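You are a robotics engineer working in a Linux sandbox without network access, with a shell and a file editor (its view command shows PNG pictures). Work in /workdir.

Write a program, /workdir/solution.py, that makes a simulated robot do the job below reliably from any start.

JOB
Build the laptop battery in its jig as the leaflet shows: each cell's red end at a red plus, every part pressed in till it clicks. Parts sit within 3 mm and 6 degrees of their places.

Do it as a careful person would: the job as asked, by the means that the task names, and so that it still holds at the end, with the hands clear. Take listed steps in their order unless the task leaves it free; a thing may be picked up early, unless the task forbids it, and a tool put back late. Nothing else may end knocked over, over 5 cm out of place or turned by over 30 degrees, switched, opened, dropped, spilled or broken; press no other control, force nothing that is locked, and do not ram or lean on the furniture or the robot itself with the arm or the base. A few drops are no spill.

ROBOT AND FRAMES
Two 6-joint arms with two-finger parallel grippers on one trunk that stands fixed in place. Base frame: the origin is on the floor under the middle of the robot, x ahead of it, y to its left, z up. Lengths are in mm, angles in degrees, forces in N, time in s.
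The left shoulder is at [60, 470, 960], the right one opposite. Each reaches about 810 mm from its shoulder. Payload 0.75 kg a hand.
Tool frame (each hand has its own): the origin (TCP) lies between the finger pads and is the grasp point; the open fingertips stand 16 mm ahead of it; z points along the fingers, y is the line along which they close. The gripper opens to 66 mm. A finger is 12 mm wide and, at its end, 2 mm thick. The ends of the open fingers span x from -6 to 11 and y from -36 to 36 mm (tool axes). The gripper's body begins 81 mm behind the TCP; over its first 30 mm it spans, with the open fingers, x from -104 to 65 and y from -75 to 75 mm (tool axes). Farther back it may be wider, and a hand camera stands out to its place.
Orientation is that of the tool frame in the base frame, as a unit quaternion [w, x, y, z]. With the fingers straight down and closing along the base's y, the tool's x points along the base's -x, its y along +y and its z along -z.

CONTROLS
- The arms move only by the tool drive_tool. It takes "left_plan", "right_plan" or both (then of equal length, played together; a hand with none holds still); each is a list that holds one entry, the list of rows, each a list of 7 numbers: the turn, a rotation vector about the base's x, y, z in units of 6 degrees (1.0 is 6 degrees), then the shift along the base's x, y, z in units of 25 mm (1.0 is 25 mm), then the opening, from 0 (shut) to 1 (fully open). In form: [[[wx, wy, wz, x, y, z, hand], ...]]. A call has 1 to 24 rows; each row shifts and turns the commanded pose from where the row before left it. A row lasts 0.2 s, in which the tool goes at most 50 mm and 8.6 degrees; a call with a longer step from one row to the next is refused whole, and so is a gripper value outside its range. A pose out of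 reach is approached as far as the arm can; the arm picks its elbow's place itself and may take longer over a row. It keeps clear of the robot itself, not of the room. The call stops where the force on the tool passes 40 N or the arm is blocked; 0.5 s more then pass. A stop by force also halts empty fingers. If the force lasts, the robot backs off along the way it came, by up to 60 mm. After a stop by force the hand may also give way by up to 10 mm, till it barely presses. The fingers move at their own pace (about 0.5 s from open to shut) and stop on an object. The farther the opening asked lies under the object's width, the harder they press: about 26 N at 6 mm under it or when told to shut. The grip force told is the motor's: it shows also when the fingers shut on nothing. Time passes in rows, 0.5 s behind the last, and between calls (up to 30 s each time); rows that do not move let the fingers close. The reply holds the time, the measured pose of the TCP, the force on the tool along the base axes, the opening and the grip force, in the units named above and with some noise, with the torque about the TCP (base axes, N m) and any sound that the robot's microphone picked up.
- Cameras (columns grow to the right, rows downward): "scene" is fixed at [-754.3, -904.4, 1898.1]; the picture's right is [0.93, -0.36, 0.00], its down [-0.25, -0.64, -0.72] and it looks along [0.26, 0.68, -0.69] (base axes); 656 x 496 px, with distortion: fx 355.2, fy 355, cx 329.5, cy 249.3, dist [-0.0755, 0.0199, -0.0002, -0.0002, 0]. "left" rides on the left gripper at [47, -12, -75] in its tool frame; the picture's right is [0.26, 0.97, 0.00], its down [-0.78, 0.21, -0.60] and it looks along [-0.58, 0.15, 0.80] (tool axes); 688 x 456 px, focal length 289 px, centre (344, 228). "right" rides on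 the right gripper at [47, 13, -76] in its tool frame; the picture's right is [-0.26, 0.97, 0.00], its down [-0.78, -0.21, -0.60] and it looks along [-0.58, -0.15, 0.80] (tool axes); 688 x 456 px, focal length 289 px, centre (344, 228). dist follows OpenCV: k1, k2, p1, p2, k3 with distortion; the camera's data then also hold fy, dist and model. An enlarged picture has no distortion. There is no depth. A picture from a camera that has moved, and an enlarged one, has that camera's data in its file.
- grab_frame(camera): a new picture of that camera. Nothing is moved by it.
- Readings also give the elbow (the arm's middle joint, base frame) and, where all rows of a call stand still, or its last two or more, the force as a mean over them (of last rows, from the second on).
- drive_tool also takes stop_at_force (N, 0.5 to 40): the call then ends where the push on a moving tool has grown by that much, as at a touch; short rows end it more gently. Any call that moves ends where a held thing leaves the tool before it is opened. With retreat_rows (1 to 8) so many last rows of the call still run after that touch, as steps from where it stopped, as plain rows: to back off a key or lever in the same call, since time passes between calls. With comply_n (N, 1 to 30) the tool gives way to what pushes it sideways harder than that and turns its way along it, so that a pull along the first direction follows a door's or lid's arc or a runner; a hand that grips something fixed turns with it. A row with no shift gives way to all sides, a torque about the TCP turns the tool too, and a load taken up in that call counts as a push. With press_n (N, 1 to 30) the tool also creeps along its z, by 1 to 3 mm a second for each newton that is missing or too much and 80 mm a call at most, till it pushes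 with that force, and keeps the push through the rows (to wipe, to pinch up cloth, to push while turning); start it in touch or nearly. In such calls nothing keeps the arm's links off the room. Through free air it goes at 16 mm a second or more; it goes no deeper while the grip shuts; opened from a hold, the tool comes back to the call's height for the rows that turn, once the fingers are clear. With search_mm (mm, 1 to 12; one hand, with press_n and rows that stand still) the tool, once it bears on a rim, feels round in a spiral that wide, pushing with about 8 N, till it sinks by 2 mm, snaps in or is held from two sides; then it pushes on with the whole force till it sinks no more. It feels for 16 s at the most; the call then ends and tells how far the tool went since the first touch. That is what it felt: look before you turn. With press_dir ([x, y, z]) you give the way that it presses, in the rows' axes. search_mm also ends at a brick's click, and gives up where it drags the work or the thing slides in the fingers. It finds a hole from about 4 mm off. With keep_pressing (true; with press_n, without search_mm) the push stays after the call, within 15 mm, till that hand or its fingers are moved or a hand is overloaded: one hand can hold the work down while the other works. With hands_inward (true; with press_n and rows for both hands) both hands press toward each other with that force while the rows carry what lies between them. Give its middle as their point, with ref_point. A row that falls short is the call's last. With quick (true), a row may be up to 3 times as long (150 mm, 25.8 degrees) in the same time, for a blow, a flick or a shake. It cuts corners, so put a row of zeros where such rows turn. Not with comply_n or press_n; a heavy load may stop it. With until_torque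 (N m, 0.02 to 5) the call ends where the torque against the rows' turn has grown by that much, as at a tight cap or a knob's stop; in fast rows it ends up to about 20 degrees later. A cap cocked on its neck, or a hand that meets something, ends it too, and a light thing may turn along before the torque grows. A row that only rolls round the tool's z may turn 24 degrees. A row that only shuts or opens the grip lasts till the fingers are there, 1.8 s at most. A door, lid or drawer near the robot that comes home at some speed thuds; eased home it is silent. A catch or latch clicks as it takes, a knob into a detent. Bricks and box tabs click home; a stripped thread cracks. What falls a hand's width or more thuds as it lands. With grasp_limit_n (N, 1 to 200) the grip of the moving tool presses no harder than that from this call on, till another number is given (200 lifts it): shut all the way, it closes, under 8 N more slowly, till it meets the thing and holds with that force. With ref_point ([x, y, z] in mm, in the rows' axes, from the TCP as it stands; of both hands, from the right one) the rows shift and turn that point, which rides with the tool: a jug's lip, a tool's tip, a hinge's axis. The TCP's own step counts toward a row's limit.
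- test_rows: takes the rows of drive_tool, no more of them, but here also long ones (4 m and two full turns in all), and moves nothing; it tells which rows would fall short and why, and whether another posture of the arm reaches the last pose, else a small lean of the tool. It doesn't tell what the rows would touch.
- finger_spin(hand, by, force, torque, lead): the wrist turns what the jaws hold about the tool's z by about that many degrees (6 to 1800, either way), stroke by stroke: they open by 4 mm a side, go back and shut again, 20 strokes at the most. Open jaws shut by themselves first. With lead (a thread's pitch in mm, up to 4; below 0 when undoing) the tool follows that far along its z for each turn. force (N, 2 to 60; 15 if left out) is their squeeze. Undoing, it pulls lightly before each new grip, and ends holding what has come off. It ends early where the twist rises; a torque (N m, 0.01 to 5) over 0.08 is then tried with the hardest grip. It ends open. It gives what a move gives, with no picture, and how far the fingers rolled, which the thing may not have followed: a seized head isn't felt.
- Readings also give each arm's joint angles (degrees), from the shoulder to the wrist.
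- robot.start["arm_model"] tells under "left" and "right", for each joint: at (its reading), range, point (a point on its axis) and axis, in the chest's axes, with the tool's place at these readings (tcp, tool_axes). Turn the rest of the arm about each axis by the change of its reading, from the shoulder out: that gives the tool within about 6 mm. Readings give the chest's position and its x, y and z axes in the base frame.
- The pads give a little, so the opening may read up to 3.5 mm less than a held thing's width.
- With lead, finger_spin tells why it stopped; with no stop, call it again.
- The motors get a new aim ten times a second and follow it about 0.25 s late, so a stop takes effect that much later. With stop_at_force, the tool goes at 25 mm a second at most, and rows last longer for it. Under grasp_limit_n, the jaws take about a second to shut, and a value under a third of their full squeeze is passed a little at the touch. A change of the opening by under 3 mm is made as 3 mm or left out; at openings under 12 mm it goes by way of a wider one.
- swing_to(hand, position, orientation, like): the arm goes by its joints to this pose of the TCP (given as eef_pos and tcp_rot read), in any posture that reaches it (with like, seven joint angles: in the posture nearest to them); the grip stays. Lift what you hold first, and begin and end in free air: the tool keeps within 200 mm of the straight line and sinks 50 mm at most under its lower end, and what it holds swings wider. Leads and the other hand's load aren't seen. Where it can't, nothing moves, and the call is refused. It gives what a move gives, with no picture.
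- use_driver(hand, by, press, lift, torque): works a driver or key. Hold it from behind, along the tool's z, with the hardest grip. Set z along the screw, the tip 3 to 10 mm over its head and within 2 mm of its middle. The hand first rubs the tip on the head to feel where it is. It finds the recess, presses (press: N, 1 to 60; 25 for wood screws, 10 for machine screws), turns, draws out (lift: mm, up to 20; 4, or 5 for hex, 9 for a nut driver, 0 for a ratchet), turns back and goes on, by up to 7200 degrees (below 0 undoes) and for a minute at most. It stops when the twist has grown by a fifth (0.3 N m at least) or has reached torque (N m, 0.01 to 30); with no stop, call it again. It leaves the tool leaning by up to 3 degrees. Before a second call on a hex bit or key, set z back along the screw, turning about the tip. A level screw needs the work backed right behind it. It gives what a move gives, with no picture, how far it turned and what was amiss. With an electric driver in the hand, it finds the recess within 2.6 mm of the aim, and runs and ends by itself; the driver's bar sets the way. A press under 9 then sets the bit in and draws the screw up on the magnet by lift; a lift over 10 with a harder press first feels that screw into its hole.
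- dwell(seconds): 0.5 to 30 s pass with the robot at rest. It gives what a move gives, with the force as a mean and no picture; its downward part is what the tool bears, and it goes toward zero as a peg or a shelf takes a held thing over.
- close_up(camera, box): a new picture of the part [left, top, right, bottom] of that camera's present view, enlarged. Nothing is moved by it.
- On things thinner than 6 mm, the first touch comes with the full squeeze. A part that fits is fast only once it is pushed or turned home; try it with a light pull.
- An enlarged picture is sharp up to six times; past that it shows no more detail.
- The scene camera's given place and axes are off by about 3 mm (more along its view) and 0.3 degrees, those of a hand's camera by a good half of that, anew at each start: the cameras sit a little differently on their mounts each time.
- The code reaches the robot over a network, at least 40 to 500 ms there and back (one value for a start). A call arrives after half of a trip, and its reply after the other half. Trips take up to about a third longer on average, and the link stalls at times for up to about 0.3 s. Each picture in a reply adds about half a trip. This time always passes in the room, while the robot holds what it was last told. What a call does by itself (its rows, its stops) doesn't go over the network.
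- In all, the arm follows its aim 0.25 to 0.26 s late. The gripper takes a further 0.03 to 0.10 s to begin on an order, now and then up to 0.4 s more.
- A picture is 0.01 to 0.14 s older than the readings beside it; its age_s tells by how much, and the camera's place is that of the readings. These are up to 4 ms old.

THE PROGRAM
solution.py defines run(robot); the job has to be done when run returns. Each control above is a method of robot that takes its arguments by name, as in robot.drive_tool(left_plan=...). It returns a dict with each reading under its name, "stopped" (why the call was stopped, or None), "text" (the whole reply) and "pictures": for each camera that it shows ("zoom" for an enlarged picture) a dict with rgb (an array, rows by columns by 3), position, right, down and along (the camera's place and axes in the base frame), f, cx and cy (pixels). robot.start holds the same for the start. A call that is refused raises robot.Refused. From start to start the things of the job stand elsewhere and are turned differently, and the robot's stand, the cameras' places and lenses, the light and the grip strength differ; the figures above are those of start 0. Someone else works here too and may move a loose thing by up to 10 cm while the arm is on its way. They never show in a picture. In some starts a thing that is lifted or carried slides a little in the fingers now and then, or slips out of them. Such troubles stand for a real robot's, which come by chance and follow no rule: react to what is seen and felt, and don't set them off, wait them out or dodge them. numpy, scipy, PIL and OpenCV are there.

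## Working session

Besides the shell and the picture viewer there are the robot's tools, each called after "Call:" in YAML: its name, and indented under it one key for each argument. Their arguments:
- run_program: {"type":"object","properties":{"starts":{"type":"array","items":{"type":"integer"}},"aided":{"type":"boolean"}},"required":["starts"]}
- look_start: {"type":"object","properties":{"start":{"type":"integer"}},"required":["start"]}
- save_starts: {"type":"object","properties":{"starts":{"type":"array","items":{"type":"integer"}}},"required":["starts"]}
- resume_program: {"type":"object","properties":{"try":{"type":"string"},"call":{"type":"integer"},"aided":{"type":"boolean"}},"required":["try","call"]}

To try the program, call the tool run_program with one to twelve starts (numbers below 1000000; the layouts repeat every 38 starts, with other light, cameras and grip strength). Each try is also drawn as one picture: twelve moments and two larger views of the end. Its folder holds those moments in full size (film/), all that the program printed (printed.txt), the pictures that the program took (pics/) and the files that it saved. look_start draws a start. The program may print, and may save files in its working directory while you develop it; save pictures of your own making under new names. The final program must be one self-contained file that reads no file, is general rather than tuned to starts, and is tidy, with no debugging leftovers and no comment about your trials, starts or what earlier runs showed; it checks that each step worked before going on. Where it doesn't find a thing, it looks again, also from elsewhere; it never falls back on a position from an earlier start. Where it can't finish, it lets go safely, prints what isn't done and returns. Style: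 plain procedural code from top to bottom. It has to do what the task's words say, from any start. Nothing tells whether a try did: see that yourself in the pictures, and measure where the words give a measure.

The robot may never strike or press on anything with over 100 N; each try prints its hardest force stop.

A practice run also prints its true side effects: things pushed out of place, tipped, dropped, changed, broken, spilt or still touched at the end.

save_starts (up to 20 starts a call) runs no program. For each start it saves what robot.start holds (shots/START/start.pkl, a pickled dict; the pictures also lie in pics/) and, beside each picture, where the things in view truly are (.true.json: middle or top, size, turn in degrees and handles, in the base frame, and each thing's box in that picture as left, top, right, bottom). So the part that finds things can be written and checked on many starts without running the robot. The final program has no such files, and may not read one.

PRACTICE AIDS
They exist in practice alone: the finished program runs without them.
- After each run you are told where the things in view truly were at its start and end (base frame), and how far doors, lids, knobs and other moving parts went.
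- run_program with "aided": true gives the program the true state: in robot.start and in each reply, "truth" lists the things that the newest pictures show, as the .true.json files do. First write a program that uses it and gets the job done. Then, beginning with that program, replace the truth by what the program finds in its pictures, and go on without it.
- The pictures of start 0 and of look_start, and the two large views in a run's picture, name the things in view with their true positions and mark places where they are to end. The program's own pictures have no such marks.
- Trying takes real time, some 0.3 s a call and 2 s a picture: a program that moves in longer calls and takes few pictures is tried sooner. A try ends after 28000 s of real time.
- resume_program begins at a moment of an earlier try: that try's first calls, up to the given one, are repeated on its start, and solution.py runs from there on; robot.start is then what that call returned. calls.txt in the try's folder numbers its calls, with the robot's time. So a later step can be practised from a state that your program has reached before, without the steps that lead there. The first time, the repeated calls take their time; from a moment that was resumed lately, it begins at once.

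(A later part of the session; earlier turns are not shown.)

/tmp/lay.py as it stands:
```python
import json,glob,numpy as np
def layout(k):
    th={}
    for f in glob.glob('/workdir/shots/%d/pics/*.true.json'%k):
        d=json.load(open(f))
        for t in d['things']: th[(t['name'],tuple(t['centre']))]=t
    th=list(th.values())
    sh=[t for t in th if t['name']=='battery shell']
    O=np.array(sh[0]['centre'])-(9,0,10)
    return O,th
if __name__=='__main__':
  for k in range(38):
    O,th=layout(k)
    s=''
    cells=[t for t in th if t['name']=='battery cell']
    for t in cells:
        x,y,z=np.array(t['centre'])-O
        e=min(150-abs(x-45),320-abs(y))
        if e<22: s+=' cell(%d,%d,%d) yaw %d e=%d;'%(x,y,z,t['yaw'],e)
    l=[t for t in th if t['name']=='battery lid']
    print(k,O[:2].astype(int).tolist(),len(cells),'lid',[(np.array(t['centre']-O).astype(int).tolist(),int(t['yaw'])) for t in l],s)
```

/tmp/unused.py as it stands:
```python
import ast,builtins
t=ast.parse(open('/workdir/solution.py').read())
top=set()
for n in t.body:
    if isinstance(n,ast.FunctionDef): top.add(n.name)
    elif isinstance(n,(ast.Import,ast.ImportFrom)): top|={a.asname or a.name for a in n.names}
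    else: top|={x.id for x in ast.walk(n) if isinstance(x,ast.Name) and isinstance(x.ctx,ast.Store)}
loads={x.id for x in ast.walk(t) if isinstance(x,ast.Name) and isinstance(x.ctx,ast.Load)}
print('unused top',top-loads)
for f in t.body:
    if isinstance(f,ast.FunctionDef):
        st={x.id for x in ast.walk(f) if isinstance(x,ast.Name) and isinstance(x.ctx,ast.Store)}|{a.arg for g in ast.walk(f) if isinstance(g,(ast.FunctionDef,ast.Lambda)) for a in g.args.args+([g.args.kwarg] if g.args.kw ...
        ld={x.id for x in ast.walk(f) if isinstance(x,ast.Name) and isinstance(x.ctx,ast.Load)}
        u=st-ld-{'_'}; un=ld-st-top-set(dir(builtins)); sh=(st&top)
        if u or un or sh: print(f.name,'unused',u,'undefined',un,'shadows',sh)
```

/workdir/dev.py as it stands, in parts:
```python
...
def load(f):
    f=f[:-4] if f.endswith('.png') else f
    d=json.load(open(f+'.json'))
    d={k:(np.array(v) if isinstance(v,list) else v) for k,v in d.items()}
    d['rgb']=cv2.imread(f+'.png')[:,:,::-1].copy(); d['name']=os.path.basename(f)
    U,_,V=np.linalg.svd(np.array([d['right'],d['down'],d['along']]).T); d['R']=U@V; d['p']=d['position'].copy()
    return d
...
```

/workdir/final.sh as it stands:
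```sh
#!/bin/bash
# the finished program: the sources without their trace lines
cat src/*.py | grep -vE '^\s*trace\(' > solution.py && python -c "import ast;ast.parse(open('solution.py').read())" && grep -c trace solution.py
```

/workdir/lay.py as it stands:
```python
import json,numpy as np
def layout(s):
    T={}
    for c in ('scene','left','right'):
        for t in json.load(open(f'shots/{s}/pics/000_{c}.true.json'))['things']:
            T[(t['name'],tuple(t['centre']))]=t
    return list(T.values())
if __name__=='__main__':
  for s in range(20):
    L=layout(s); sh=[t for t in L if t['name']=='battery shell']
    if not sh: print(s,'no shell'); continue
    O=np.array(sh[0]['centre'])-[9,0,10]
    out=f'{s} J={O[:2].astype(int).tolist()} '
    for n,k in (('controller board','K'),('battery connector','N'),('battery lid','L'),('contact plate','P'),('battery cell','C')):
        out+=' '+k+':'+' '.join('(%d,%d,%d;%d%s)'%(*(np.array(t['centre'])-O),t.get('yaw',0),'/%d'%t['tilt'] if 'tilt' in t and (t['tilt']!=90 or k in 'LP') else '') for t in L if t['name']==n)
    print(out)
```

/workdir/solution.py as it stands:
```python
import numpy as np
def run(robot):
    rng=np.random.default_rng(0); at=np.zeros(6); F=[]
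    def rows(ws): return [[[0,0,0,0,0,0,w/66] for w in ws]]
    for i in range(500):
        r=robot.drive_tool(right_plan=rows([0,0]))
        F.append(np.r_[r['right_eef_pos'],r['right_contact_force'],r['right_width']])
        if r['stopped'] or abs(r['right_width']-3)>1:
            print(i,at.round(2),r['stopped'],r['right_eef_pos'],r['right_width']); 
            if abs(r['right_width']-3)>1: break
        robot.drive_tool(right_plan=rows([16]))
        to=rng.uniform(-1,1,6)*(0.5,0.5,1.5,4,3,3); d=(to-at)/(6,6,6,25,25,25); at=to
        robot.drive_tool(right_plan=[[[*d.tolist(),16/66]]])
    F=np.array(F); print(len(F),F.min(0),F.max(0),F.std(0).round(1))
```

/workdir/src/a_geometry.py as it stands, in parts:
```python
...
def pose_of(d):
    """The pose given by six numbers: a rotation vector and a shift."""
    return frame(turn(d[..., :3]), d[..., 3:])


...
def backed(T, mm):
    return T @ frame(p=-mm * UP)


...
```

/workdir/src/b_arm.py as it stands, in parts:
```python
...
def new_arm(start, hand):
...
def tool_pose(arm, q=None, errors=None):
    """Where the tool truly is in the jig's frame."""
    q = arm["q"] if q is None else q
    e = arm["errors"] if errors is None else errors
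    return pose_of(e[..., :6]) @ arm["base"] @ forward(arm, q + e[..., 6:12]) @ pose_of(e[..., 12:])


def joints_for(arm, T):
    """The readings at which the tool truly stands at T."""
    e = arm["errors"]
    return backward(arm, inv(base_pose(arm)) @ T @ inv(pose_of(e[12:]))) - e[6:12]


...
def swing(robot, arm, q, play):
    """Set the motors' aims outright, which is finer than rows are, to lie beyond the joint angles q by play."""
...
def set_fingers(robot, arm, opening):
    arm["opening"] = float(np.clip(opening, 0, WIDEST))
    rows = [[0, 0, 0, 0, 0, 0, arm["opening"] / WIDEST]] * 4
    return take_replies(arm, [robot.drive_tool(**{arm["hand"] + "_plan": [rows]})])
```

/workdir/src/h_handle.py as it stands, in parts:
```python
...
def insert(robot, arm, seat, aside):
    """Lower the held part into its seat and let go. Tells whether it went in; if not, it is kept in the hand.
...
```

Call:
resume_program:
  try: "065_start48"
  call: 228

```text
start 48: the program ran to its end; ended at 2387 s after 1500 calls; force stops 0; side effects: pack board is still touched; picture: runs/067_start48/film.png
truly, at the start (base frame, mm): controller board middle [307.0, -472.0, 747.0], turned 70.0 degrees; battery connector middle [327.0, -64.0, 753.0], turned -171.0 degrees; contact plate middle [378.0, -303.0, 757.0], turned -90.0 degrees; contact plate middle [378.0, -353.0, 757.0], turned -90.0 degrees; battery cell middle [368.0, 142.0, 757.0], turned -90.0 degrees; battery cell middle [418.0, 142.0, 757.0], turned 90.0 degrees; battery cell middle [468.0, 142.0, 757.0], turned -90.0 degrees; battery cell middle [327.0, 54.0, 757.0], turned -40.0 degrees; battery cell middle [418.0, 52.0, 757.0], turned -90.0 degrees; battery cell middle [529.0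, -21.0, 757.0], turned -65.0 degrees; battery lid middle [620.0, -184.0, 754.0], turned 126.0 degrees; battery shell middle [427.0, -128.0, 758.0], turned -90.0 degrees; battery parts board middle [463.0, -128.0, 748.0], turned -90.0 degrees
truly, at the end (base frame, mm): controller board middle [443.0, -132.0, 760.0], turned -89.0 degrees; battery connector middle [458.0, -132.0, 760.0], turned -89.0 degrees; contact plate middle [360.0, -308.0, 757.0], turned -91.0 degrees; contact plate middle [384.0, -358.0, 757.0], turned -89.0 degrees; battery cell middle [368.0, 137.0, 757.0], turned -89.0 degrees; battery cell middle [418.0, 138.0, 757.0], turned 91.0 degrees; battery cell middle [468.0, 139.0, 757.0], turned -89.0 degrees; battery cell middle [328.0, 49.0, 757.0], turned -39.0 degrees; battery cell middle [419.0, 49.0, 757.0], turned -89.0 degrees; battery cell middle [531.0, -23.0, 757.0], turned -64.0 degrees; battery lid middle [627.0, -184.0, 754.0], turned 125.0 degrees; battery shell middle [429.0, -132.0, 758.0], turned -89.0 degrees; battery parts board middle [466.0, -132.0, 748.0], turned -89.0 degrees
500 [ 372.4 -308.8  771.2   -9.3   -5.5   -1.3    3. ] [ 382.6 -303.2  775.1    7.8    4.8   11.1    3.5] [1.8 0.9 0.7 4.1 2.1 2.3 0. ]
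```

```bash
cd /workdir && ls -d runs/*/trace.txt | wc -l; grep -oE "^[0-9]+ .*passed its limit at [0-9]+ N" runs/*/trace.txt | awk '{n=$(NF-1); if (n>60) print $1, n}' | sed 's/runs.//;s/.trace.txt//' | tr '\n' ';'; echo; grep -c "missed" runs/0[3-6]*/trace.txt | grep -v ":0" | tr '\n' ' '; sed -n 1,230p runs/065_start48/trace.txt | grep -n refused
```

```text
119
065_start48:230 1176;
runs/065_start48/trace.txt:1 135:180        refused [ 65.46  50.34  60.03 -29.37  42.18 -89.39]
```

```bash
cd /workdir && grep -E "seen plate|pick " runs/065_start48/trace.txt | sed -n 8,16p | cut -c1-200; grep -E "GONE" runs/0[3-6]*/trace.txt | sed 's/runs.//;s/.trace.txt//' | cut -c1-120 | head -40
```

```text
240    seen plate share 0.83 seen 84 sur 2.3 paint 0.76/1.00 [   0.83   -0.74   89.44  -39.45 -225.13    8.76] true [-40, -225, 9] -90.0/0
242    seen plate share 0.89 seen 208 sur 0.4 paint 0.82/1.00 [   0.3     0.38   90.05  -39.43 -225.39    9.61] true [-40, -225, 9] -90.0/0
245    pick share 0.93 seen 163 sur 0.2 paint 0.71/0.88 [ -39.46 -225.44    9.4 ] true [-40, -225, 9] -90.0/0
273    seen plate share 0.91 seen 116 sur 0.6 paint 0.62/0.58 [  0.35  -0.35  90.44  -4.36 -35.74  12.26] true [-5, -36, 12] -90.0/0
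275    seen plate share 0.77 seen 115 sur 0.4 paint 0.82/1.00 [ -92.2    47.03   77.28   25.72 -213.08    7.38] true [25, -213, 6] 0.0/95
277    seen plate share 0.72 seen 260 sur 0.6 paint 0.90/1.00 [ -91.26   47.56   78.47   25.62 -213.02    6.05] true [25, -213, 6] 0.0/95
280    pick share 0.65 seen 133 sur 0.4 paint 0.82/1.00 [  25.53 -212.72    6.34] true [25, -213, 6] 0.0/95
361    seen plate share 0.89 seen 110 sur 0.5 paint 0.62/0.58 [ -0.48  -0.44 -89.87  -4.75  35.54  12.13] true [-5, 35, 12] -90.0/0
369    pick share 0.98 seen 100 sur 0.7 paint 0.91/1.00 [110.97 107.5    7.91] true [111, 107, 9] -65.0/0
031_start13:118    GONE connector [ 134.72 -196.78    5.97] -0.5353954416137136
031_start18:32    GONE connector [-224.35   34.56   -1.22] -0.03214365843973898
031_start18:60    GONE connector [ -88.07 -289.09    6.91] -0.034344449501402884
031_start38:50    GONE cell [-109.02  202.74    1.45] -0.18175492325124468
031_start57:536    GONE cell [-32.99 376.6    1.58] -0.5123182867367645
031_start57:536    GONE cell [-78.09 348.72   4.54] -0.48742561290384745
037_start76:794    GONE cell [ 34.7  359.8   53.62] -0.4431548011973059
037_start76:855    GONE cell [ 42.1  345.39  51.72] -0.43832920147980736
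037_start8:151    GONE connector [-69.94  38.82   5.58] -0.5220947265999315
038_start7:29    GONE connector [-64.99 -71.51   8.09] -0.20227819112708847
039_start7:29    GONE connector [-64.76 -71.4    8.38] -0.21254384014493582
040_start114:58    GONE plate [-157.25  -98.04    1.26] -0.24418604651162787
044_start60:55    GONE plate [-156.9    71.93    3.4 ] -0.2325581395348837
049_start110:307    GONE cell [ 95.9  153.76   7.05] -0.5102129078531868
064_start1016:76    GONE connector [ -70.14 -336.33    3.01] -0.03974467057452805
```

```bash
cd /workdir && cat > /tmp/xg.py <<'EOF'
import pickle
def trace(*a): pass
def run(robot):
    start=pickle.loads(bytes.fromhex(START))
    arms=[new_arm({**start,**robot.start},h) for h in('right','left')]
    for a,o in zip(arms,arms[::-1]): a['other'],a['parts']=o,[]
    arm=arms[0]; G=tool_pose(arm); rng=np.random.default_rng(1); F=[]
    for i in range(700):
        stopped=set_fingers(robot,arm,0)
        F.append(np.r_[tool_pose(arm)[:3,3]-G[:3,3],arm['force'],arm['width']])
        if stopped or abs(arm['width']-3)>1:
            print(i,stopped,F[-1].round(1))
            if abs(arm['width']-3)>1: break
        robot.drive_tool(right_plan=[[[0,0,0,0,0,0,16/66]]])
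        goal=G@pose_of(rng.normal(size=6)*(0.004,0.004,0.006,0.4,0.4,0.4))
        q,via=joints_for(arm,goal),joints_for(arm,backed(goal,8)); sides=np.where(q-via<0,-1,1)
        swing(robot,arm,q-sides*np.maximum(np.abs(q-via),RUN_UP),-sides*STICK)
        swing(robot,arm,q,sides*STICK)
    F=np.array(F); print(len(F),F.min(0).round(1),F.max(0).round(1),F.std(0).round(1))
EOF
python - <<'EOF'
import pickle,glob
s=pickle.load(open('/workdir/shots/10/start.pkl','rb'))
keep={k:s[k] for k in('arm_model','chest position')}
src=''.join(open(f).read() for f in sorted(glob.glob('/workdir/src/*.py')))
open('/workdir/solution.py','w').write(src+'\nSTART=%r\n'%pickle.dumps(keep).hex()+open('/tmp/xg.py').read())
EOF
```

```text
(no output)
```

Call:
resume_program:
  try: "065_start48"
  call: 228

```text
start 48: the program ran to its end; ended at 1137 s after 461 calls; force stops 0; side effects: pack plate0 is still touched; picture: runs/068_start48/film.png
truly, at the start (base frame, mm): controller board middle [307.0, -472.0, 747.0], turned 70.0 degrees; battery connector middle [327.0, -64.0, 753.0], turned -171.0 degrees; contact plate middle [378.0, -303.0, 757.0], turned -90.0 degrees; contact plate middle [378.0, -353.0, 757.0], turned -90.0 degrees; battery cell middle [368.0, 142.0, 757.0], turned -90.0 degrees; battery cell middle [418.0, 142.0, 757.0], turned 90.0 degrees; battery cell middle [468.0, 142.0, 757.0], turned -90.0 degrees; battery cell middle [327.0, 54.0, 757.0], turned -40.0 degrees; battery cell middle [418.0, 52.0, 757.0], turned -90.0 degrees; battery cell middle [529.0, -21.0, 757.0], turned -65.0 degrees; battery lid middle [620.0, -184.0, 754.0], turned 126.0 degrees; battery shell middle [427.0, -128.0, 758.0], turned -90.0 degrees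; battery parts board middle [463.0, -128.0, 748.0], turned -90.0 degrees
truly, at the end (base frame, mm): controller board middle [439.0, -129.0, 760.0], turned -90.0 degrees; contact plate middle [350.0, -304.0, 757.0], turned -91.0 degrees; contact plate middle [378.0, -355.0, 757.0], turned -90.0 degrees; battery cell middle [367.0, 141.0, 757.0], turned -90.0 degrees; battery cell middle [417.0, 141.0, 757.0], turned 90.0 degrees; battery cell middle [467.0, 141.0, 757.0], turned -90.0 degrees; battery cell middle [326.0, 53.0, 757.0], turned -40.0 degrees; battery cell middle [418.0, 51.0, 757.0], turned -90.0 degrees; battery lid middle [620.0, -185.0, 754.0], turned 126.0 degrees; battery shell middle [426.0, -129.0, 758.0], turned -90.0 degrees; battery parts board middle [463.0, -129.0, 748.0], turned -90.0 degrees
115 None [-0.6  0.2 -0.6  2.2  0.7  2.5  0. ]
116 [-3.4 -0.6 -2.8 -1.8 -1.7  2.5  0. ] [0.5 1.8 0.1 4.  2.4 6.6 3.2] [0.6 0.4 0.5 1.6 0.8 1.  0.3]
```

```bash
cd /workdir && ./final.sh; python /tmp/unused.py | grep -vE "shadows \{('[xyz]',? ?)+\}"; awk 'length>120' solution.py; cp solution.py final_069.py; rm -rf src_bak9; cp -r src src_bak9; diff final_053.py solution.py
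```

```text
1
unused top {'run'}
443c443
<     solids = [box((-105, 194.5), (-319.7, 319.7), (-8, 0))]
---
>     solids = [box((NEAR_EDGE, 194.5), (-319.7, 319.7), (-8, 0))]
467a468
> NEAR_EDGE = -105.0                                        # of the board
1642c1643
<     inward = np.clip(here, (margin - 105, margin - 330, -np.inf), (np.inf, 330 - margin, np.inf)) - here
---
>     inward = np.clip(here, (NEAR_EDGE + margin, margin - 330, -np.inf), (np.inf, 330 - margin, np.inf)) - here
1854c1855
<     P, kind, around = part["T"], KINDS[part["kind"]], scenery(arms[0], part)[2:]
---
>     P, kind, around = part["T"], KINDS[part["kind"]], FIXTURES[1:] + SHELL + placed(others(arms[0], part))
1953a1955,1965
> def secure_cells(robot, arms, seat):
>     """Lay cells that teeter on the board's near edge farther in, as the least jolt would roll them off the table."""
>     for part in loose(arms[0]["parts"], "cell"):
>         if abs(part["T"][0, 3] - NEAR_EDGE) < 6:
>             inspect(robot, arms, part, seat)
>         if part["cov"] is not None and abs(part["T"][0, 3] - NEAR_EDGE) < 2.5:
>             _, route = plan(arms, part, seat, ())
>             if route and pick(robot, route[0]["arm"], part, route[0]):
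>                 put_down(robot, route[0]["arm"])
> 
> 
1961a1974
>     secure_cells(robot, arms, dict(steps)["cell"])
```

Call:
run_program:
  starts: [1024,1025,1026,1027,1028,1029,1030,1031,1032,1033,1034,1035]

```text
start 1024: the program ran to its end; ended at 1563 s after 796 calls; force stops 0; side effects: none; picture: runs/069_start1024/film.png
truly, at the start (base frame, mm): controller board middle [407.0, -160.0, 750.0], turned 104.0 degrees; battery connector middle [422.0, -383.0, 753.0], turned -125.0 degrees; contact plate middle [428.0, -253.0, 757.0], turned -90.0 degrees; contact plate middle [428.0, -303.0, 757.0], turned -90.0 degrees; battery cell middle [391.0, 241.0, 757.0], turned -30.0 degrees; battery cell middle [468.0, 192.0, 757.0], turned 90.0 degrees; battery cell middle [534.0, 254.0, 755.0], turned 113.0 degrees; battery cell middle [366.0, 167.0, 757.0], turned 66.0 degrees; battery cell middle [452.0, 91.0, 758.0], turned -113.0 degrees; battery cell middle [563.0, 88.0, 757.0], turned -104.0 degrees; battery lid middle [617.0, -184.0, 755.0], turned -98.0 degrees; battery shell middle [477.0, -78.0, 758.0], turned -90.0 degrees; battery parts board middle [513.0, -78.0, 748.0], turned -90.0 degrees
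truly, at the end (base frame, mm): controller board middle [491.0, -77.0, 760.0], turned 90.0 degrees; contact plate middle [464.0, -42.0, 760.0], turned 90.0 degrees; battery cell middle [453.0, -77.0, 760.0], turned -90.0 degrees; battery cell middle [475.0, -6.0, 760.0], turned -90.0 degrees; battery cell middle [453.0, -6.0, 760.0], turned -90.0 degrees; battery cell middle [475.0, -77.0, 760.0], turned -90.0 degrees; battery lid middle [469.0, -77.0, 767.0], turned -90.0 degrees
The battery is built.

start 1025: the program ran to its end; ended at 1425 s after 727 calls; force stops 0; side effects: none; picture: runs/069_start1025/film.png
truly, at the start (base frame, mm): controller board middle [336.0, -360.0, 748.0], turned -67.0 degrees; battery connector middle [449.0, -234.0, 753.0], turned 156.0 degrees; contact plate middle [328.0, -203.0, 757.0], turned -90.0 degrees; contact plate middle [328.0, -253.0, 757.0], turned -90.0 degrees; battery cell middle [289.0, 277.0, 757.0], turned -91.0 degrees; battery cell middle [368.0, 242.0, 757.0], turned 90.0 degrees; battery cell middle [418.0, 242.0, 757.0], turned -90.0 degrees; battery cell middle [288.0, 133.0, 757.0], turned 119.0 degrees; battery cell middle [368.0, 152.0, 757.0], turned -90.0 degrees; battery cell middle [456.0, 153.0, 757.0], turned 165.0 degrees; battery lid middle [475.0, -77.0, 755.0], turned 96.0 degrees; battery shell middle [377.0, -28.0, 758.0], turned -90.0 degrees; battery parts board middle [413.0, -28.0, 748.0], turned -90.0 degrees
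truly, at the end (base frame, mm): controller board middle [390.0, -28.0, 760.0], turned -90.0 degrees; battery connector middle [405.0, -28.0, 760.0], turned -90.0 degrees; contact plate middle [364.0, -63.0, 760.0], turned -90.0 degrees; contact plate middle [364.0, 8.0, 760.0], turned -90.0 degrees; battery cell middle [353.0, 43.0, 760.0], turned -90.0 degrees; battery cell middle [353.0, -99.0, 760.0], turned -90.0 degrees; battery cell middle [353.0, -28.0, 760.0], turned -90.0 degrees; battery cell middle [375.0, -99.0, 760.0], turned -90.0 degrees; battery cell middle [375.0, -28.0, 760.0], turned -90.0 degrees; battery cell middle [375.0, 43.0, 760.0], turned -90.0 degrees; battery lid middle [368.0, -28.0, 767.0], turned -90.0 degrees; yellow plug middle [562.0, -727.0, 745.0], turned -90.0 degrees
The battery is built.

start 1026: the program ran to its end; ended at 1592 s after 892 calls; force stops 0; side effects: none; picture: runs/069_start1026/film.png
truly, at the start (base frame, mm): controller board middle [382.0, -237.0, 750.0], turned -52.0 degrees; battery connector middle [366.0, -97.0, 753.0], turned 149.0 degrees; contact plate middle [428.0, -103.0, 757.0], turned -90.0 degrees; contact plate middle [428.0, -153.0, 757.0], turned -90.0 degrees; battery cell middle [470.0, 493.0, 749.0], turned 149.0 degrees; battery cell middle [468.0, 342.0, 757.0], turned 90.0 degrees; battery cell middle [521.0, 438.0, 749.0], turned 3.0 degrees; battery cell middle [366.0, 264.0, 757.0], turned 84.0 degrees; battery cell middle [468.0, 252.0, 757.0], turned -90.0 degrees; battery cell middle [573.0, 235.0, 757.0], turned 22.0 degrees; battery lid middle [596.0, -113.0, 755.0], turned -95.0 degrees; battery shell middle [477.0, 72.0, 758.0], turned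 -90.0 degrees; battery parts board middle [513.0, 72.0, 748.0], turned -90.0 degrees
truly, at the end (base frame, mm): battery connector middle [505.0, 72.0, 760.0], turned 90.0 degrees; battery lid middle [468.0, 72.0, 767.0], turned -90.0 degrees
The battery is built.

start 1027: the program ran to its end; ended at 1437 s after 741 calls; force stops 0; side effects: none; picture: runs/069_start1027/film.png
truly, at the start (base frame, mm): controller board middle [392.0, -233.0, 747.0], turned 84.0 degrees; battery connector middle [505.0, -183.0, 753.0], turned -76.0 degrees; contact plate middle [378.0, -53.0, 757.0], turned -90.0 degrees; contact plate middle [378.0, -103.0, 757.0], turned -90.0 degrees; battery cell middle [324.0, 475.0, 749.0], turned -11.0 degrees; battery cell middle [418.0, 392.0, 757.0], turned 90.0 degrees; battery cell middle [435.0, 480.0, 749.0], turned 103.0 degrees; battery cell middle [323.0, 289.0, 757.0], turned 146.0 degrees; battery cell middle [418.0, 302.0, 757.0], turned -90.0 degrees; battery cell middle [482.0, 297.0, 757.0], turned -54.0 degrees; battery lid middle [603.0, 88.0, 755.0], turned 106.0 degrees; battery shell middle [427.0, 122.0, 758.0], turned -90.0 degrees; battery parts board middle [463.0, 122.0, 748.0], turned -90.0 degrees
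truly, at the end (base frame, mm): battery connector middle [455.0, 123.0, 760.0], turned -91.0 degrees; battery lid middle [418.0, 123.0, 767.0], turned -90.0 degrees; yellow plug middle [612.0, -577.0, 745.0], turned -90.0 degrees; battery shell middle [427.0, 123.0, 758.0], turned -90.0 degrees
The battery is built.

start 1028: the program ran to its end; ended at 1679 s after 752 calls; force stops 0; side effects: none; picture: runs/069_start1028/film.png
truly, at the start (base frame, mm): controller board middle [293.0, -429.0, 742.0], turned 8.0 degrees; battery connector middle [342.0, -396.0, 753.0], turned 166.0 degrees; contact plate middle [328.0, -253.0, 757.0], turned -90.0 degrees; contact plate middle [328.0, -303.0, 757.0], turned -90.0 degrees; battery cell middle [329.0, 284.0, 749.0], turned 118.0 degrees; battery cell middle [368.0, 192.0, 757.0], turned 90.0 degrees; battery cell middle [435.0, 285.0, 749.0], turned -61.0 degrees; battery cell middle [318.0, 102.0, 757.0], turned 90.0 degrees; battery cell middle [368.0, 102.0, 757.0], turned -90.0 degrees; battery cell middle [499.0, 102.0, 757.0], turned -139.0 degrees; battery lid middle [571.0, -162.0, 754.0], turned -72.0 degrees; battery shell middle [377.0, -78.0, 758.0], turned -90.0 degrees; battery parts board middle [413.0, -78.0, 748.0], turned -90.0 degrees
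truly, at the end (base frame, mm): controller board middle [391.0, -78.0, 760.0], turned -90.0 degrees; contact plate middle [364.0, -43.0, 760.0], turned -90.0 degrees; battery cell middle [353.0, -78.0, 760.0], turned -90.0 degrees; battery cell middle [353.0, -7.0, 760.0], turned -90.0 degrees; battery cell middle [375.0, -78.0, 760.0], turned -89.0 degrees; battery cell middle [375.0, -7.0, 760.0], turned -90.0 degrees; battery lid middle [368.0, -78.0, 767.0], turned -90.0 degrees; yellow plug middle [563.0, -777.0, 745.0], turned -90.0 degrees
The battery is built.

start 1029: the program ran to its end; ended at 1535 s after 748 calls; force stops 0; side effects: none; picture: runs/069_start1029/film.png
truly, at the start (base frame, mm): controller board middle [520.0, -414.0, 750.0], turned -161.0 degrees; battery connector middle [507.0, -341.0, 753.0], turned 42.0 degrees; contact plate middle [378.0, -303.0, 757.0], turned -90.0 degrees; contact plate middle [378.0, -353.0, 757.0], turned -90.0 degrees; battery cell middle [319.0, 207.0, 754.0], turned 113.0 degrees; battery cell middle [418.0, 142.0, 757.0], turned 90.0 degrees; battery cell middle [433.0, 240.0, 749.0], turned -113.0 degrees; battery cell middle [368.0, 52.0, 757.0], turned 90.0 degrees; battery cell middle [418.0, 52.0, 757.0], turned -90.0 degrees; battery cell middle [508.0, 39.0, 757.0], turned -27.0 degrees; battery lid middle [584.0, -177.0, 755.0], turned -65.0 degrees; battery shell middle [427.0, -128.0, 758.0], turned -90.0 degrees; battery parts board middle [463.0, -128.0, 748.0], turned -90.0 degrees
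truly, at the end (base frame, mm): controller board middle [441.0, -128.0, 760.0], turned 90.0 degrees; contact plate middle [414.0, -92.0, 760.0], turned -90.0 degrees; battery cell middle [403.0, -128.0, 760.0], turned -90.0 degrees; battery cell middle [403.0, -57.0, 760.0], turned -90.0 degrees; battery cell middle [425.0, -57.0, 760.0], turned -90.0 degrees; battery lid middle [418.0, -128.0, 767.0], turned -90.0 degrees; battery shell middle [427.0, -128.0, 758.0], turned -90.0 degrees
The battery is built.

start 1030: the program ran to its end; ended at 1506 s after 765 calls; force stops 0; side effects: none; picture: runs/069_start1030/film.png
truly, at the start (base frame, mm): controller board middle [524.0, -328.0, 750.0], turned 97.0 degrees; battery connector middle [365.0, -480.0, 745.0], turned -164.0 degrees; contact plate middle [378.0, -303.0, 757.0], turned -90.0 degrees; contact plate middle [378.0, -353.0, 757.0], turned -90.0 degrees; battery cell middle [326.0, 168.0, 757.0], turned -157.0 degrees; battery cell middle [418.0, 142.0, 757.0], turned 90.0 degrees; battery cell middle [468.0, 142.0, 757.0], turned -90.0 degrees; battery cell middle [319.0, -10.0, 757.0], turned -31.0 degrees; battery cell middle [418.0, 52.0, 757.0], turned -90.0 degrees; battery cell middle [493.0, 23.0, 757.0], turned 96.0 degrees; battery lid middle [584.0, -159.0, 755.0], turned 92.0 degrees; battery shell middle [427.0, -128.0, 758.0], turned -90.0 degrees; battery parts board middle [463.0, -128.0, 748.0], turned -90.0 degrees
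truly, at the end (base frame, mm): controller board middle [441.0, -128.0, 760.0], turned -90.0 degrees; contact plate middle [414.0, -92.0, 760.0], turned -91.0 degrees; battery cell middle [403.0, -57.0, 760.0], turned -90.0 degrees; battery cell middle [403.0, -128.0, 760.0], turned -90.0 degrees; battery cell middle [425.0, -57.0, 760.0], turned -90.0 degrees; battery cell middle [425.0, -128.0, 760.0], turned -90.0 degrees; battery lid middle [419.0, -128.0, 767.0], turned -90.0 degrees; battery shell middle [428.0, -128.0, 758.0], turned -90.0 degrees; battery parts board middle [463.0, -128.0, 748.0], turned -90.0 degrees
The battery is built.

start 1031: the program ran to its end; ended at 1561 s after 800 calls; force stops 0; side effects: none; picture: runs/069_start1031/film.png
truly, at the start (base frame, mm): controller board middle [536.0, -363.0, 750.0], turned -52.0 degrees; battery connector middle [351.0, -135.0, 753.0], turned -14.0 degrees; contact plate middle [378.0, -303.0, 757.0], turned -90.0 degrees; contact plate middle [378.0, -353.0, 757.0], turned -90.0 degrees; battery cell middle [321.0, 155.0, 757.0], turned 175.0 degrees; battery cell middle [418.0, 142.0, 757.0], turned 90.0 degrees; battery cell middle [497.0, 178.0, 757.0], turned -15.0 degrees; battery cell middle [337.0, 43.0, 757.0], turned -64.0 degrees; battery cell middle [418.0, 52.0, 757.0], turned -90.0 degrees; battery cell middle [468.0, 52.0, 757.0], turned -90.0 degrees; battery lid middle [600.0, -153.0, 755.0], turned -135.0 degrees; battery shell middle [427.0, -128.0, 758.0], turned -90.0 degrees; battery parts board middle [463.0, -128.0, 748.0], turned -90.0 degrees
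truly, at the end (base frame, mm): controller board middle [441.0, -128.0, 760.0], turned 90.0 degrees; contact plate middle [414.0, -164.0, 760.0], turned -90.0 degrees; contact plate middle [414.0, -93.0, 760.0], turned -90.0 degrees; battery cell middle [403.0, -128.0, 760.0], turned -90.0 degrees; battery cell middle [403.0, -199.0, 760.0], turned -90.0 degrees; battery cell middle [403.0, -57.0, 760.0], turned -89.0 degrees; battery cell middle [425.0, -57.0, 760.0], turned -90.0 degrees; battery cell middle [425.0, -199.0, 760.0], turned -90.0 degrees; battery cell middle [425.0, -128.0, 760.0], turned -90.0 degrees; battery lid middle [419.0, -128.0, 767.0], turned -90.0 degrees; battery shell middle [427.0, -128.0, 758.0], turned -90.0 degrees
The battery is built.

start 1032: the program ran to its end; ended at 1913 s after 816 calls; force stops 0; side effects: none; picture: runs/069_start1032/film.png
truly, at the start (base frame, mm): controller board middle [562.0, -351.0, 750.0], turned 141.0 degrees; contact plate middle [378.0, -303.0, 757.0], turned -90.0 degrees; contact plate middle [378.0, -353.0, 757.0], turned -90.0 degrees; battery cell middle [368.0, 142.0, 757.0], turned -90.0 degrees; battery cell middle [418.0, 142.0, 757.0], turned 90.0 degrees; battery cell middle [479.0, 234.0, 749.0], turned -166.0 degrees; battery cell middle [285.0, 61.0, 749.0], turned 89.0 degrees; battery cell middle [418.0, 52.0, 757.0], turned -90.0 degrees; battery cell middle [509.0, 47.0, 757.0], turned -81.0 degrees; battery lid middle [625.0, -82.0, 753.0], turned -93.0 degrees; battery shell middle [427.0, -128.0, 758.0], turned -90.0 degrees; battery parts board middle [463.0, -128.0, 748.0], turned -90.0 degrees
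truly, at the end (base frame, mm): controller board middle [441.0, -128.0, 760.0], turned 90.0 degrees; contact plate middle [414.0, -92.0, 760.0], turned -91.0 degrees; battery cell middle [403.0, -57.0, 760.0], turned -90.0 degrees; battery cell middle [425.0, -57.0, 760.0], turned -90.0 degrees; battery lid middle [419.0, -128.0, 767.0], turned -90.0 degrees; battery shell middle [428.0, -128.0, 758.0], turned -90.0 degrees
The battery is built.

start 1033: the program ran to its end; ended at 1430 s after 761 calls; force stops 0; side effects: none; picture: runs/069_start1033/film.png
truly, at the start (base frame, mm): controller board middle [300.0, -71.0, 750.0], turned 83.0 degrees; battery connector middle [289.0, -345.0, 745.0], turned -67.0 degrees; contact plate middle [328.0, -153.0, 757.0], turned -90.0 degrees; contact plate middle [328.0, -203.0, 757.0], turned -90.0 degrees; battery cell middle [285.0, 327.0, 757.0], turned -90.0 degrees; battery cell middle [368.0, 292.0, 757.0], turned 90.0 degrees; battery cell middle [418.0, 292.0, 757.0], turned -90.0 degrees; battery cell middle [269.0, 166.0, 757.0], turned -58.0 degrees; battery cell middle [368.0, 202.0, 757.0], turned -90.0 degrees; battery cell middle [418.0, 202.0, 757.0], turned -90.0 degrees; battery lid middle [492.0, 36.0, 755.0], turned -100.0 degrees; battery shell middle [377.0, 22.0, 758.0], turned -90.0 degrees; battery parts board middle [413.0, 22.0, 748.0], turned -90.0 degrees
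truly, at the end (base frame, mm): battery connector middle [405.0, 22.0, 760.0], turned -90.0 degrees; battery lid middle [368.0, 22.0, 767.0], turned -90.0 degrees; yellow plug middle [563.0, -677.0, 745.0], turned -90.0 degrees
The battery is built.

start 1034: the program ran to its end; ended at 1414 s after 725 calls; force stops 0; side effects: none; picture: runs/069_start1034/film.png
truly, at the start (base frame, mm): controller board middle [311.0, -113.0, 749.0], turned -84.0 degrees; battery connector middle [348.0, 61.0, 753.0], turned 117.0 degrees; contact plate middle [378.0, -153.0, 757.0], turned -90.0 degrees; contact plate middle [378.0, -203.0, 757.0], turned -90.0 degrees; battery cell middle [366.0, 385.0, 749.0], turned -124.0 degrees; battery cell middle [424.0, 336.0, 758.0], turned 71.0 degrees; battery cell middle [541.0, 299.0, 757.0], turned -100.0 degrees; battery cell middle [321.0, 196.0, 757.0], turned 56.0 degrees; battery cell middle [418.0, 202.0, 757.0], turned -90.0 degrees; battery cell middle [496.0, 190.0, 757.0], turned 147.0 degrees; battery lid middle [581.0, -85.0, 755.0], turned 89.0 degrees; battery shell middle [427.0, 22.0, 758.0], turned -90.0 degrees; battery parts board middle [463.0, 22.0, 748.0], turned -90.0 degrees
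truly, at the end (base frame, mm): battery connector middle [455.0, 22.0, 760.0], turned 90.0 degrees; battery lid middle [418.0, 22.0, 767.0], turned -90.0 degrees; yellow plug middle [613.0, -677.0, 745.0], turned -90.0 degrees
The battery is built.

start 1035: the program ran to its end; ended at 1454 s after 780 calls; force stops 0; side effects: none; picture: runs/069_start1035/film.png
truly, at the start (base frame, mm): controller board middle [311.0, -164.0, 750.0], turned -65.0 degrees; battery connector middle [302.0, -317.0, 750.0], turned 137.0 degrees; contact plate middle [378.0, -203.0, 757.0], turned -90.0 degrees; contact plate middle [378.0, -253.0, 757.0], turned -90.0 degrees; battery cell middle [320.0, 237.0, 757.0], turned -80.0 degrees; battery cell middle [418.0, 242.0, 757.0], turned 90.0 degrees; battery cell middle [492.0, 310.0, 754.0], turned 61.0 degrees; battery cell middle [339.0, 156.0, 757.0], turned 78.0 degrees; battery cell middle [418.0, 152.0, 757.0], turned -90.0 degrees; battery cell middle [496.0, 136.0, 757.0], turned -73.0 degrees; battery lid middle [601.0, -172.0, 755.0], turned 56.0 degrees; battery shell middle [427.0, -28.0, 758.0], turned -90.0 degrees; battery parts board middle [463.0, -28.0, 748.0], turned -90.0 degrees
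truly, at the end (base frame, mm): controller board middle [441.0, -28.0, 760.0], turned 90.0 degrees; contact plate middle [414.0, -64.0, 760.0], turned -90.0 degrees; contact plate middle [414.0, 7.0, 760.0], turned 90.0 degrees; battery cell middle [403.0, -28.0, 760.0], turned -90.0 degrees; battery cell middle [403.0, -99.0, 760.0], turned -91.0 degrees; battery cell middle [403.0, 43.0, 760.0], turned -90.0 degrees; battery cell middle [425.0, 43.0, 760.0], turned -90.0 degrees; battery cell middle [425.0, -28.0, 760.0], turned -90.0 degrees; battery cell middle [425.0, -99.0, 760.0], turned -90.0 degrees; battery lid middle [419.0, -28.0, 767.0], turned -90.0 degrees; yellow plug middle [612.0, -727.0, 745.0], turned -90.0 degrees
The battery is built.
```

```bash
cd /workdir && cat > /tmp/open.py <<'EOF'
import json,glob,sys,numpy as np,cv2
sys.path.insert(0,'/tmp')
from lay import layout
L=[]
for run in sorted(glob.glob('/workdir/runs/%s_*'%sys.argv[1])):
    s=int(run.split('start')[-1]); O,_=layout(s%38); P=O+(0,0,15); best=(-1,None)
    fs=sorted([f for f in glob.glob(run+'/pics/*.json') if 'scene' not in f and 'true' not in f],key=lambda f:int(f.split('/')[-1].split('_')[0]))
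    for f in fs[-22:]:
        c=json.load(open(f)); R=np.array([c['right'],c['down'],c['along']])
        x,y=np.meshgrid(np.arange(75,-65,-0.75),np.arange(155,-155,-0.75),indexing='ij'); X=(np.stack([x,y,x*0],-1)+P-c['position'])@R.T
        uv=(c['f']*X[...,:2]/np.maximum(X[...,2:],1)+(c['cx'],c['cy'])).astype(np.float32)
        im=cv2.remap(cv2.imread(f[:-4]+'png'),uv,None,cv2.INTER_LINEAR); b,g,r=np.moveaxis(im.astype(float),2,0)
        m=(g>1.25*r)&(g>1.15*b)&(g>40)
        sc=min(m[:,a:a+100].sum() for a in(50,155,260))+m.sum()/3
        if sc>best[0]: best=sc,im
    im=best[1].copy(); cv2.putText(im,str(s),(2,14),0,0.5,(0,255,255)); L.append(im)
L+=[L[0]*0]*(-len(L)%3)
cv2.imwrite('/tmp/m.png',np.vstack([np.hstack(L[i:i+3]) for i in range(0,len(L),3)]))
EOF
python /tmp/open.py 069
```

```text
(no output)
```

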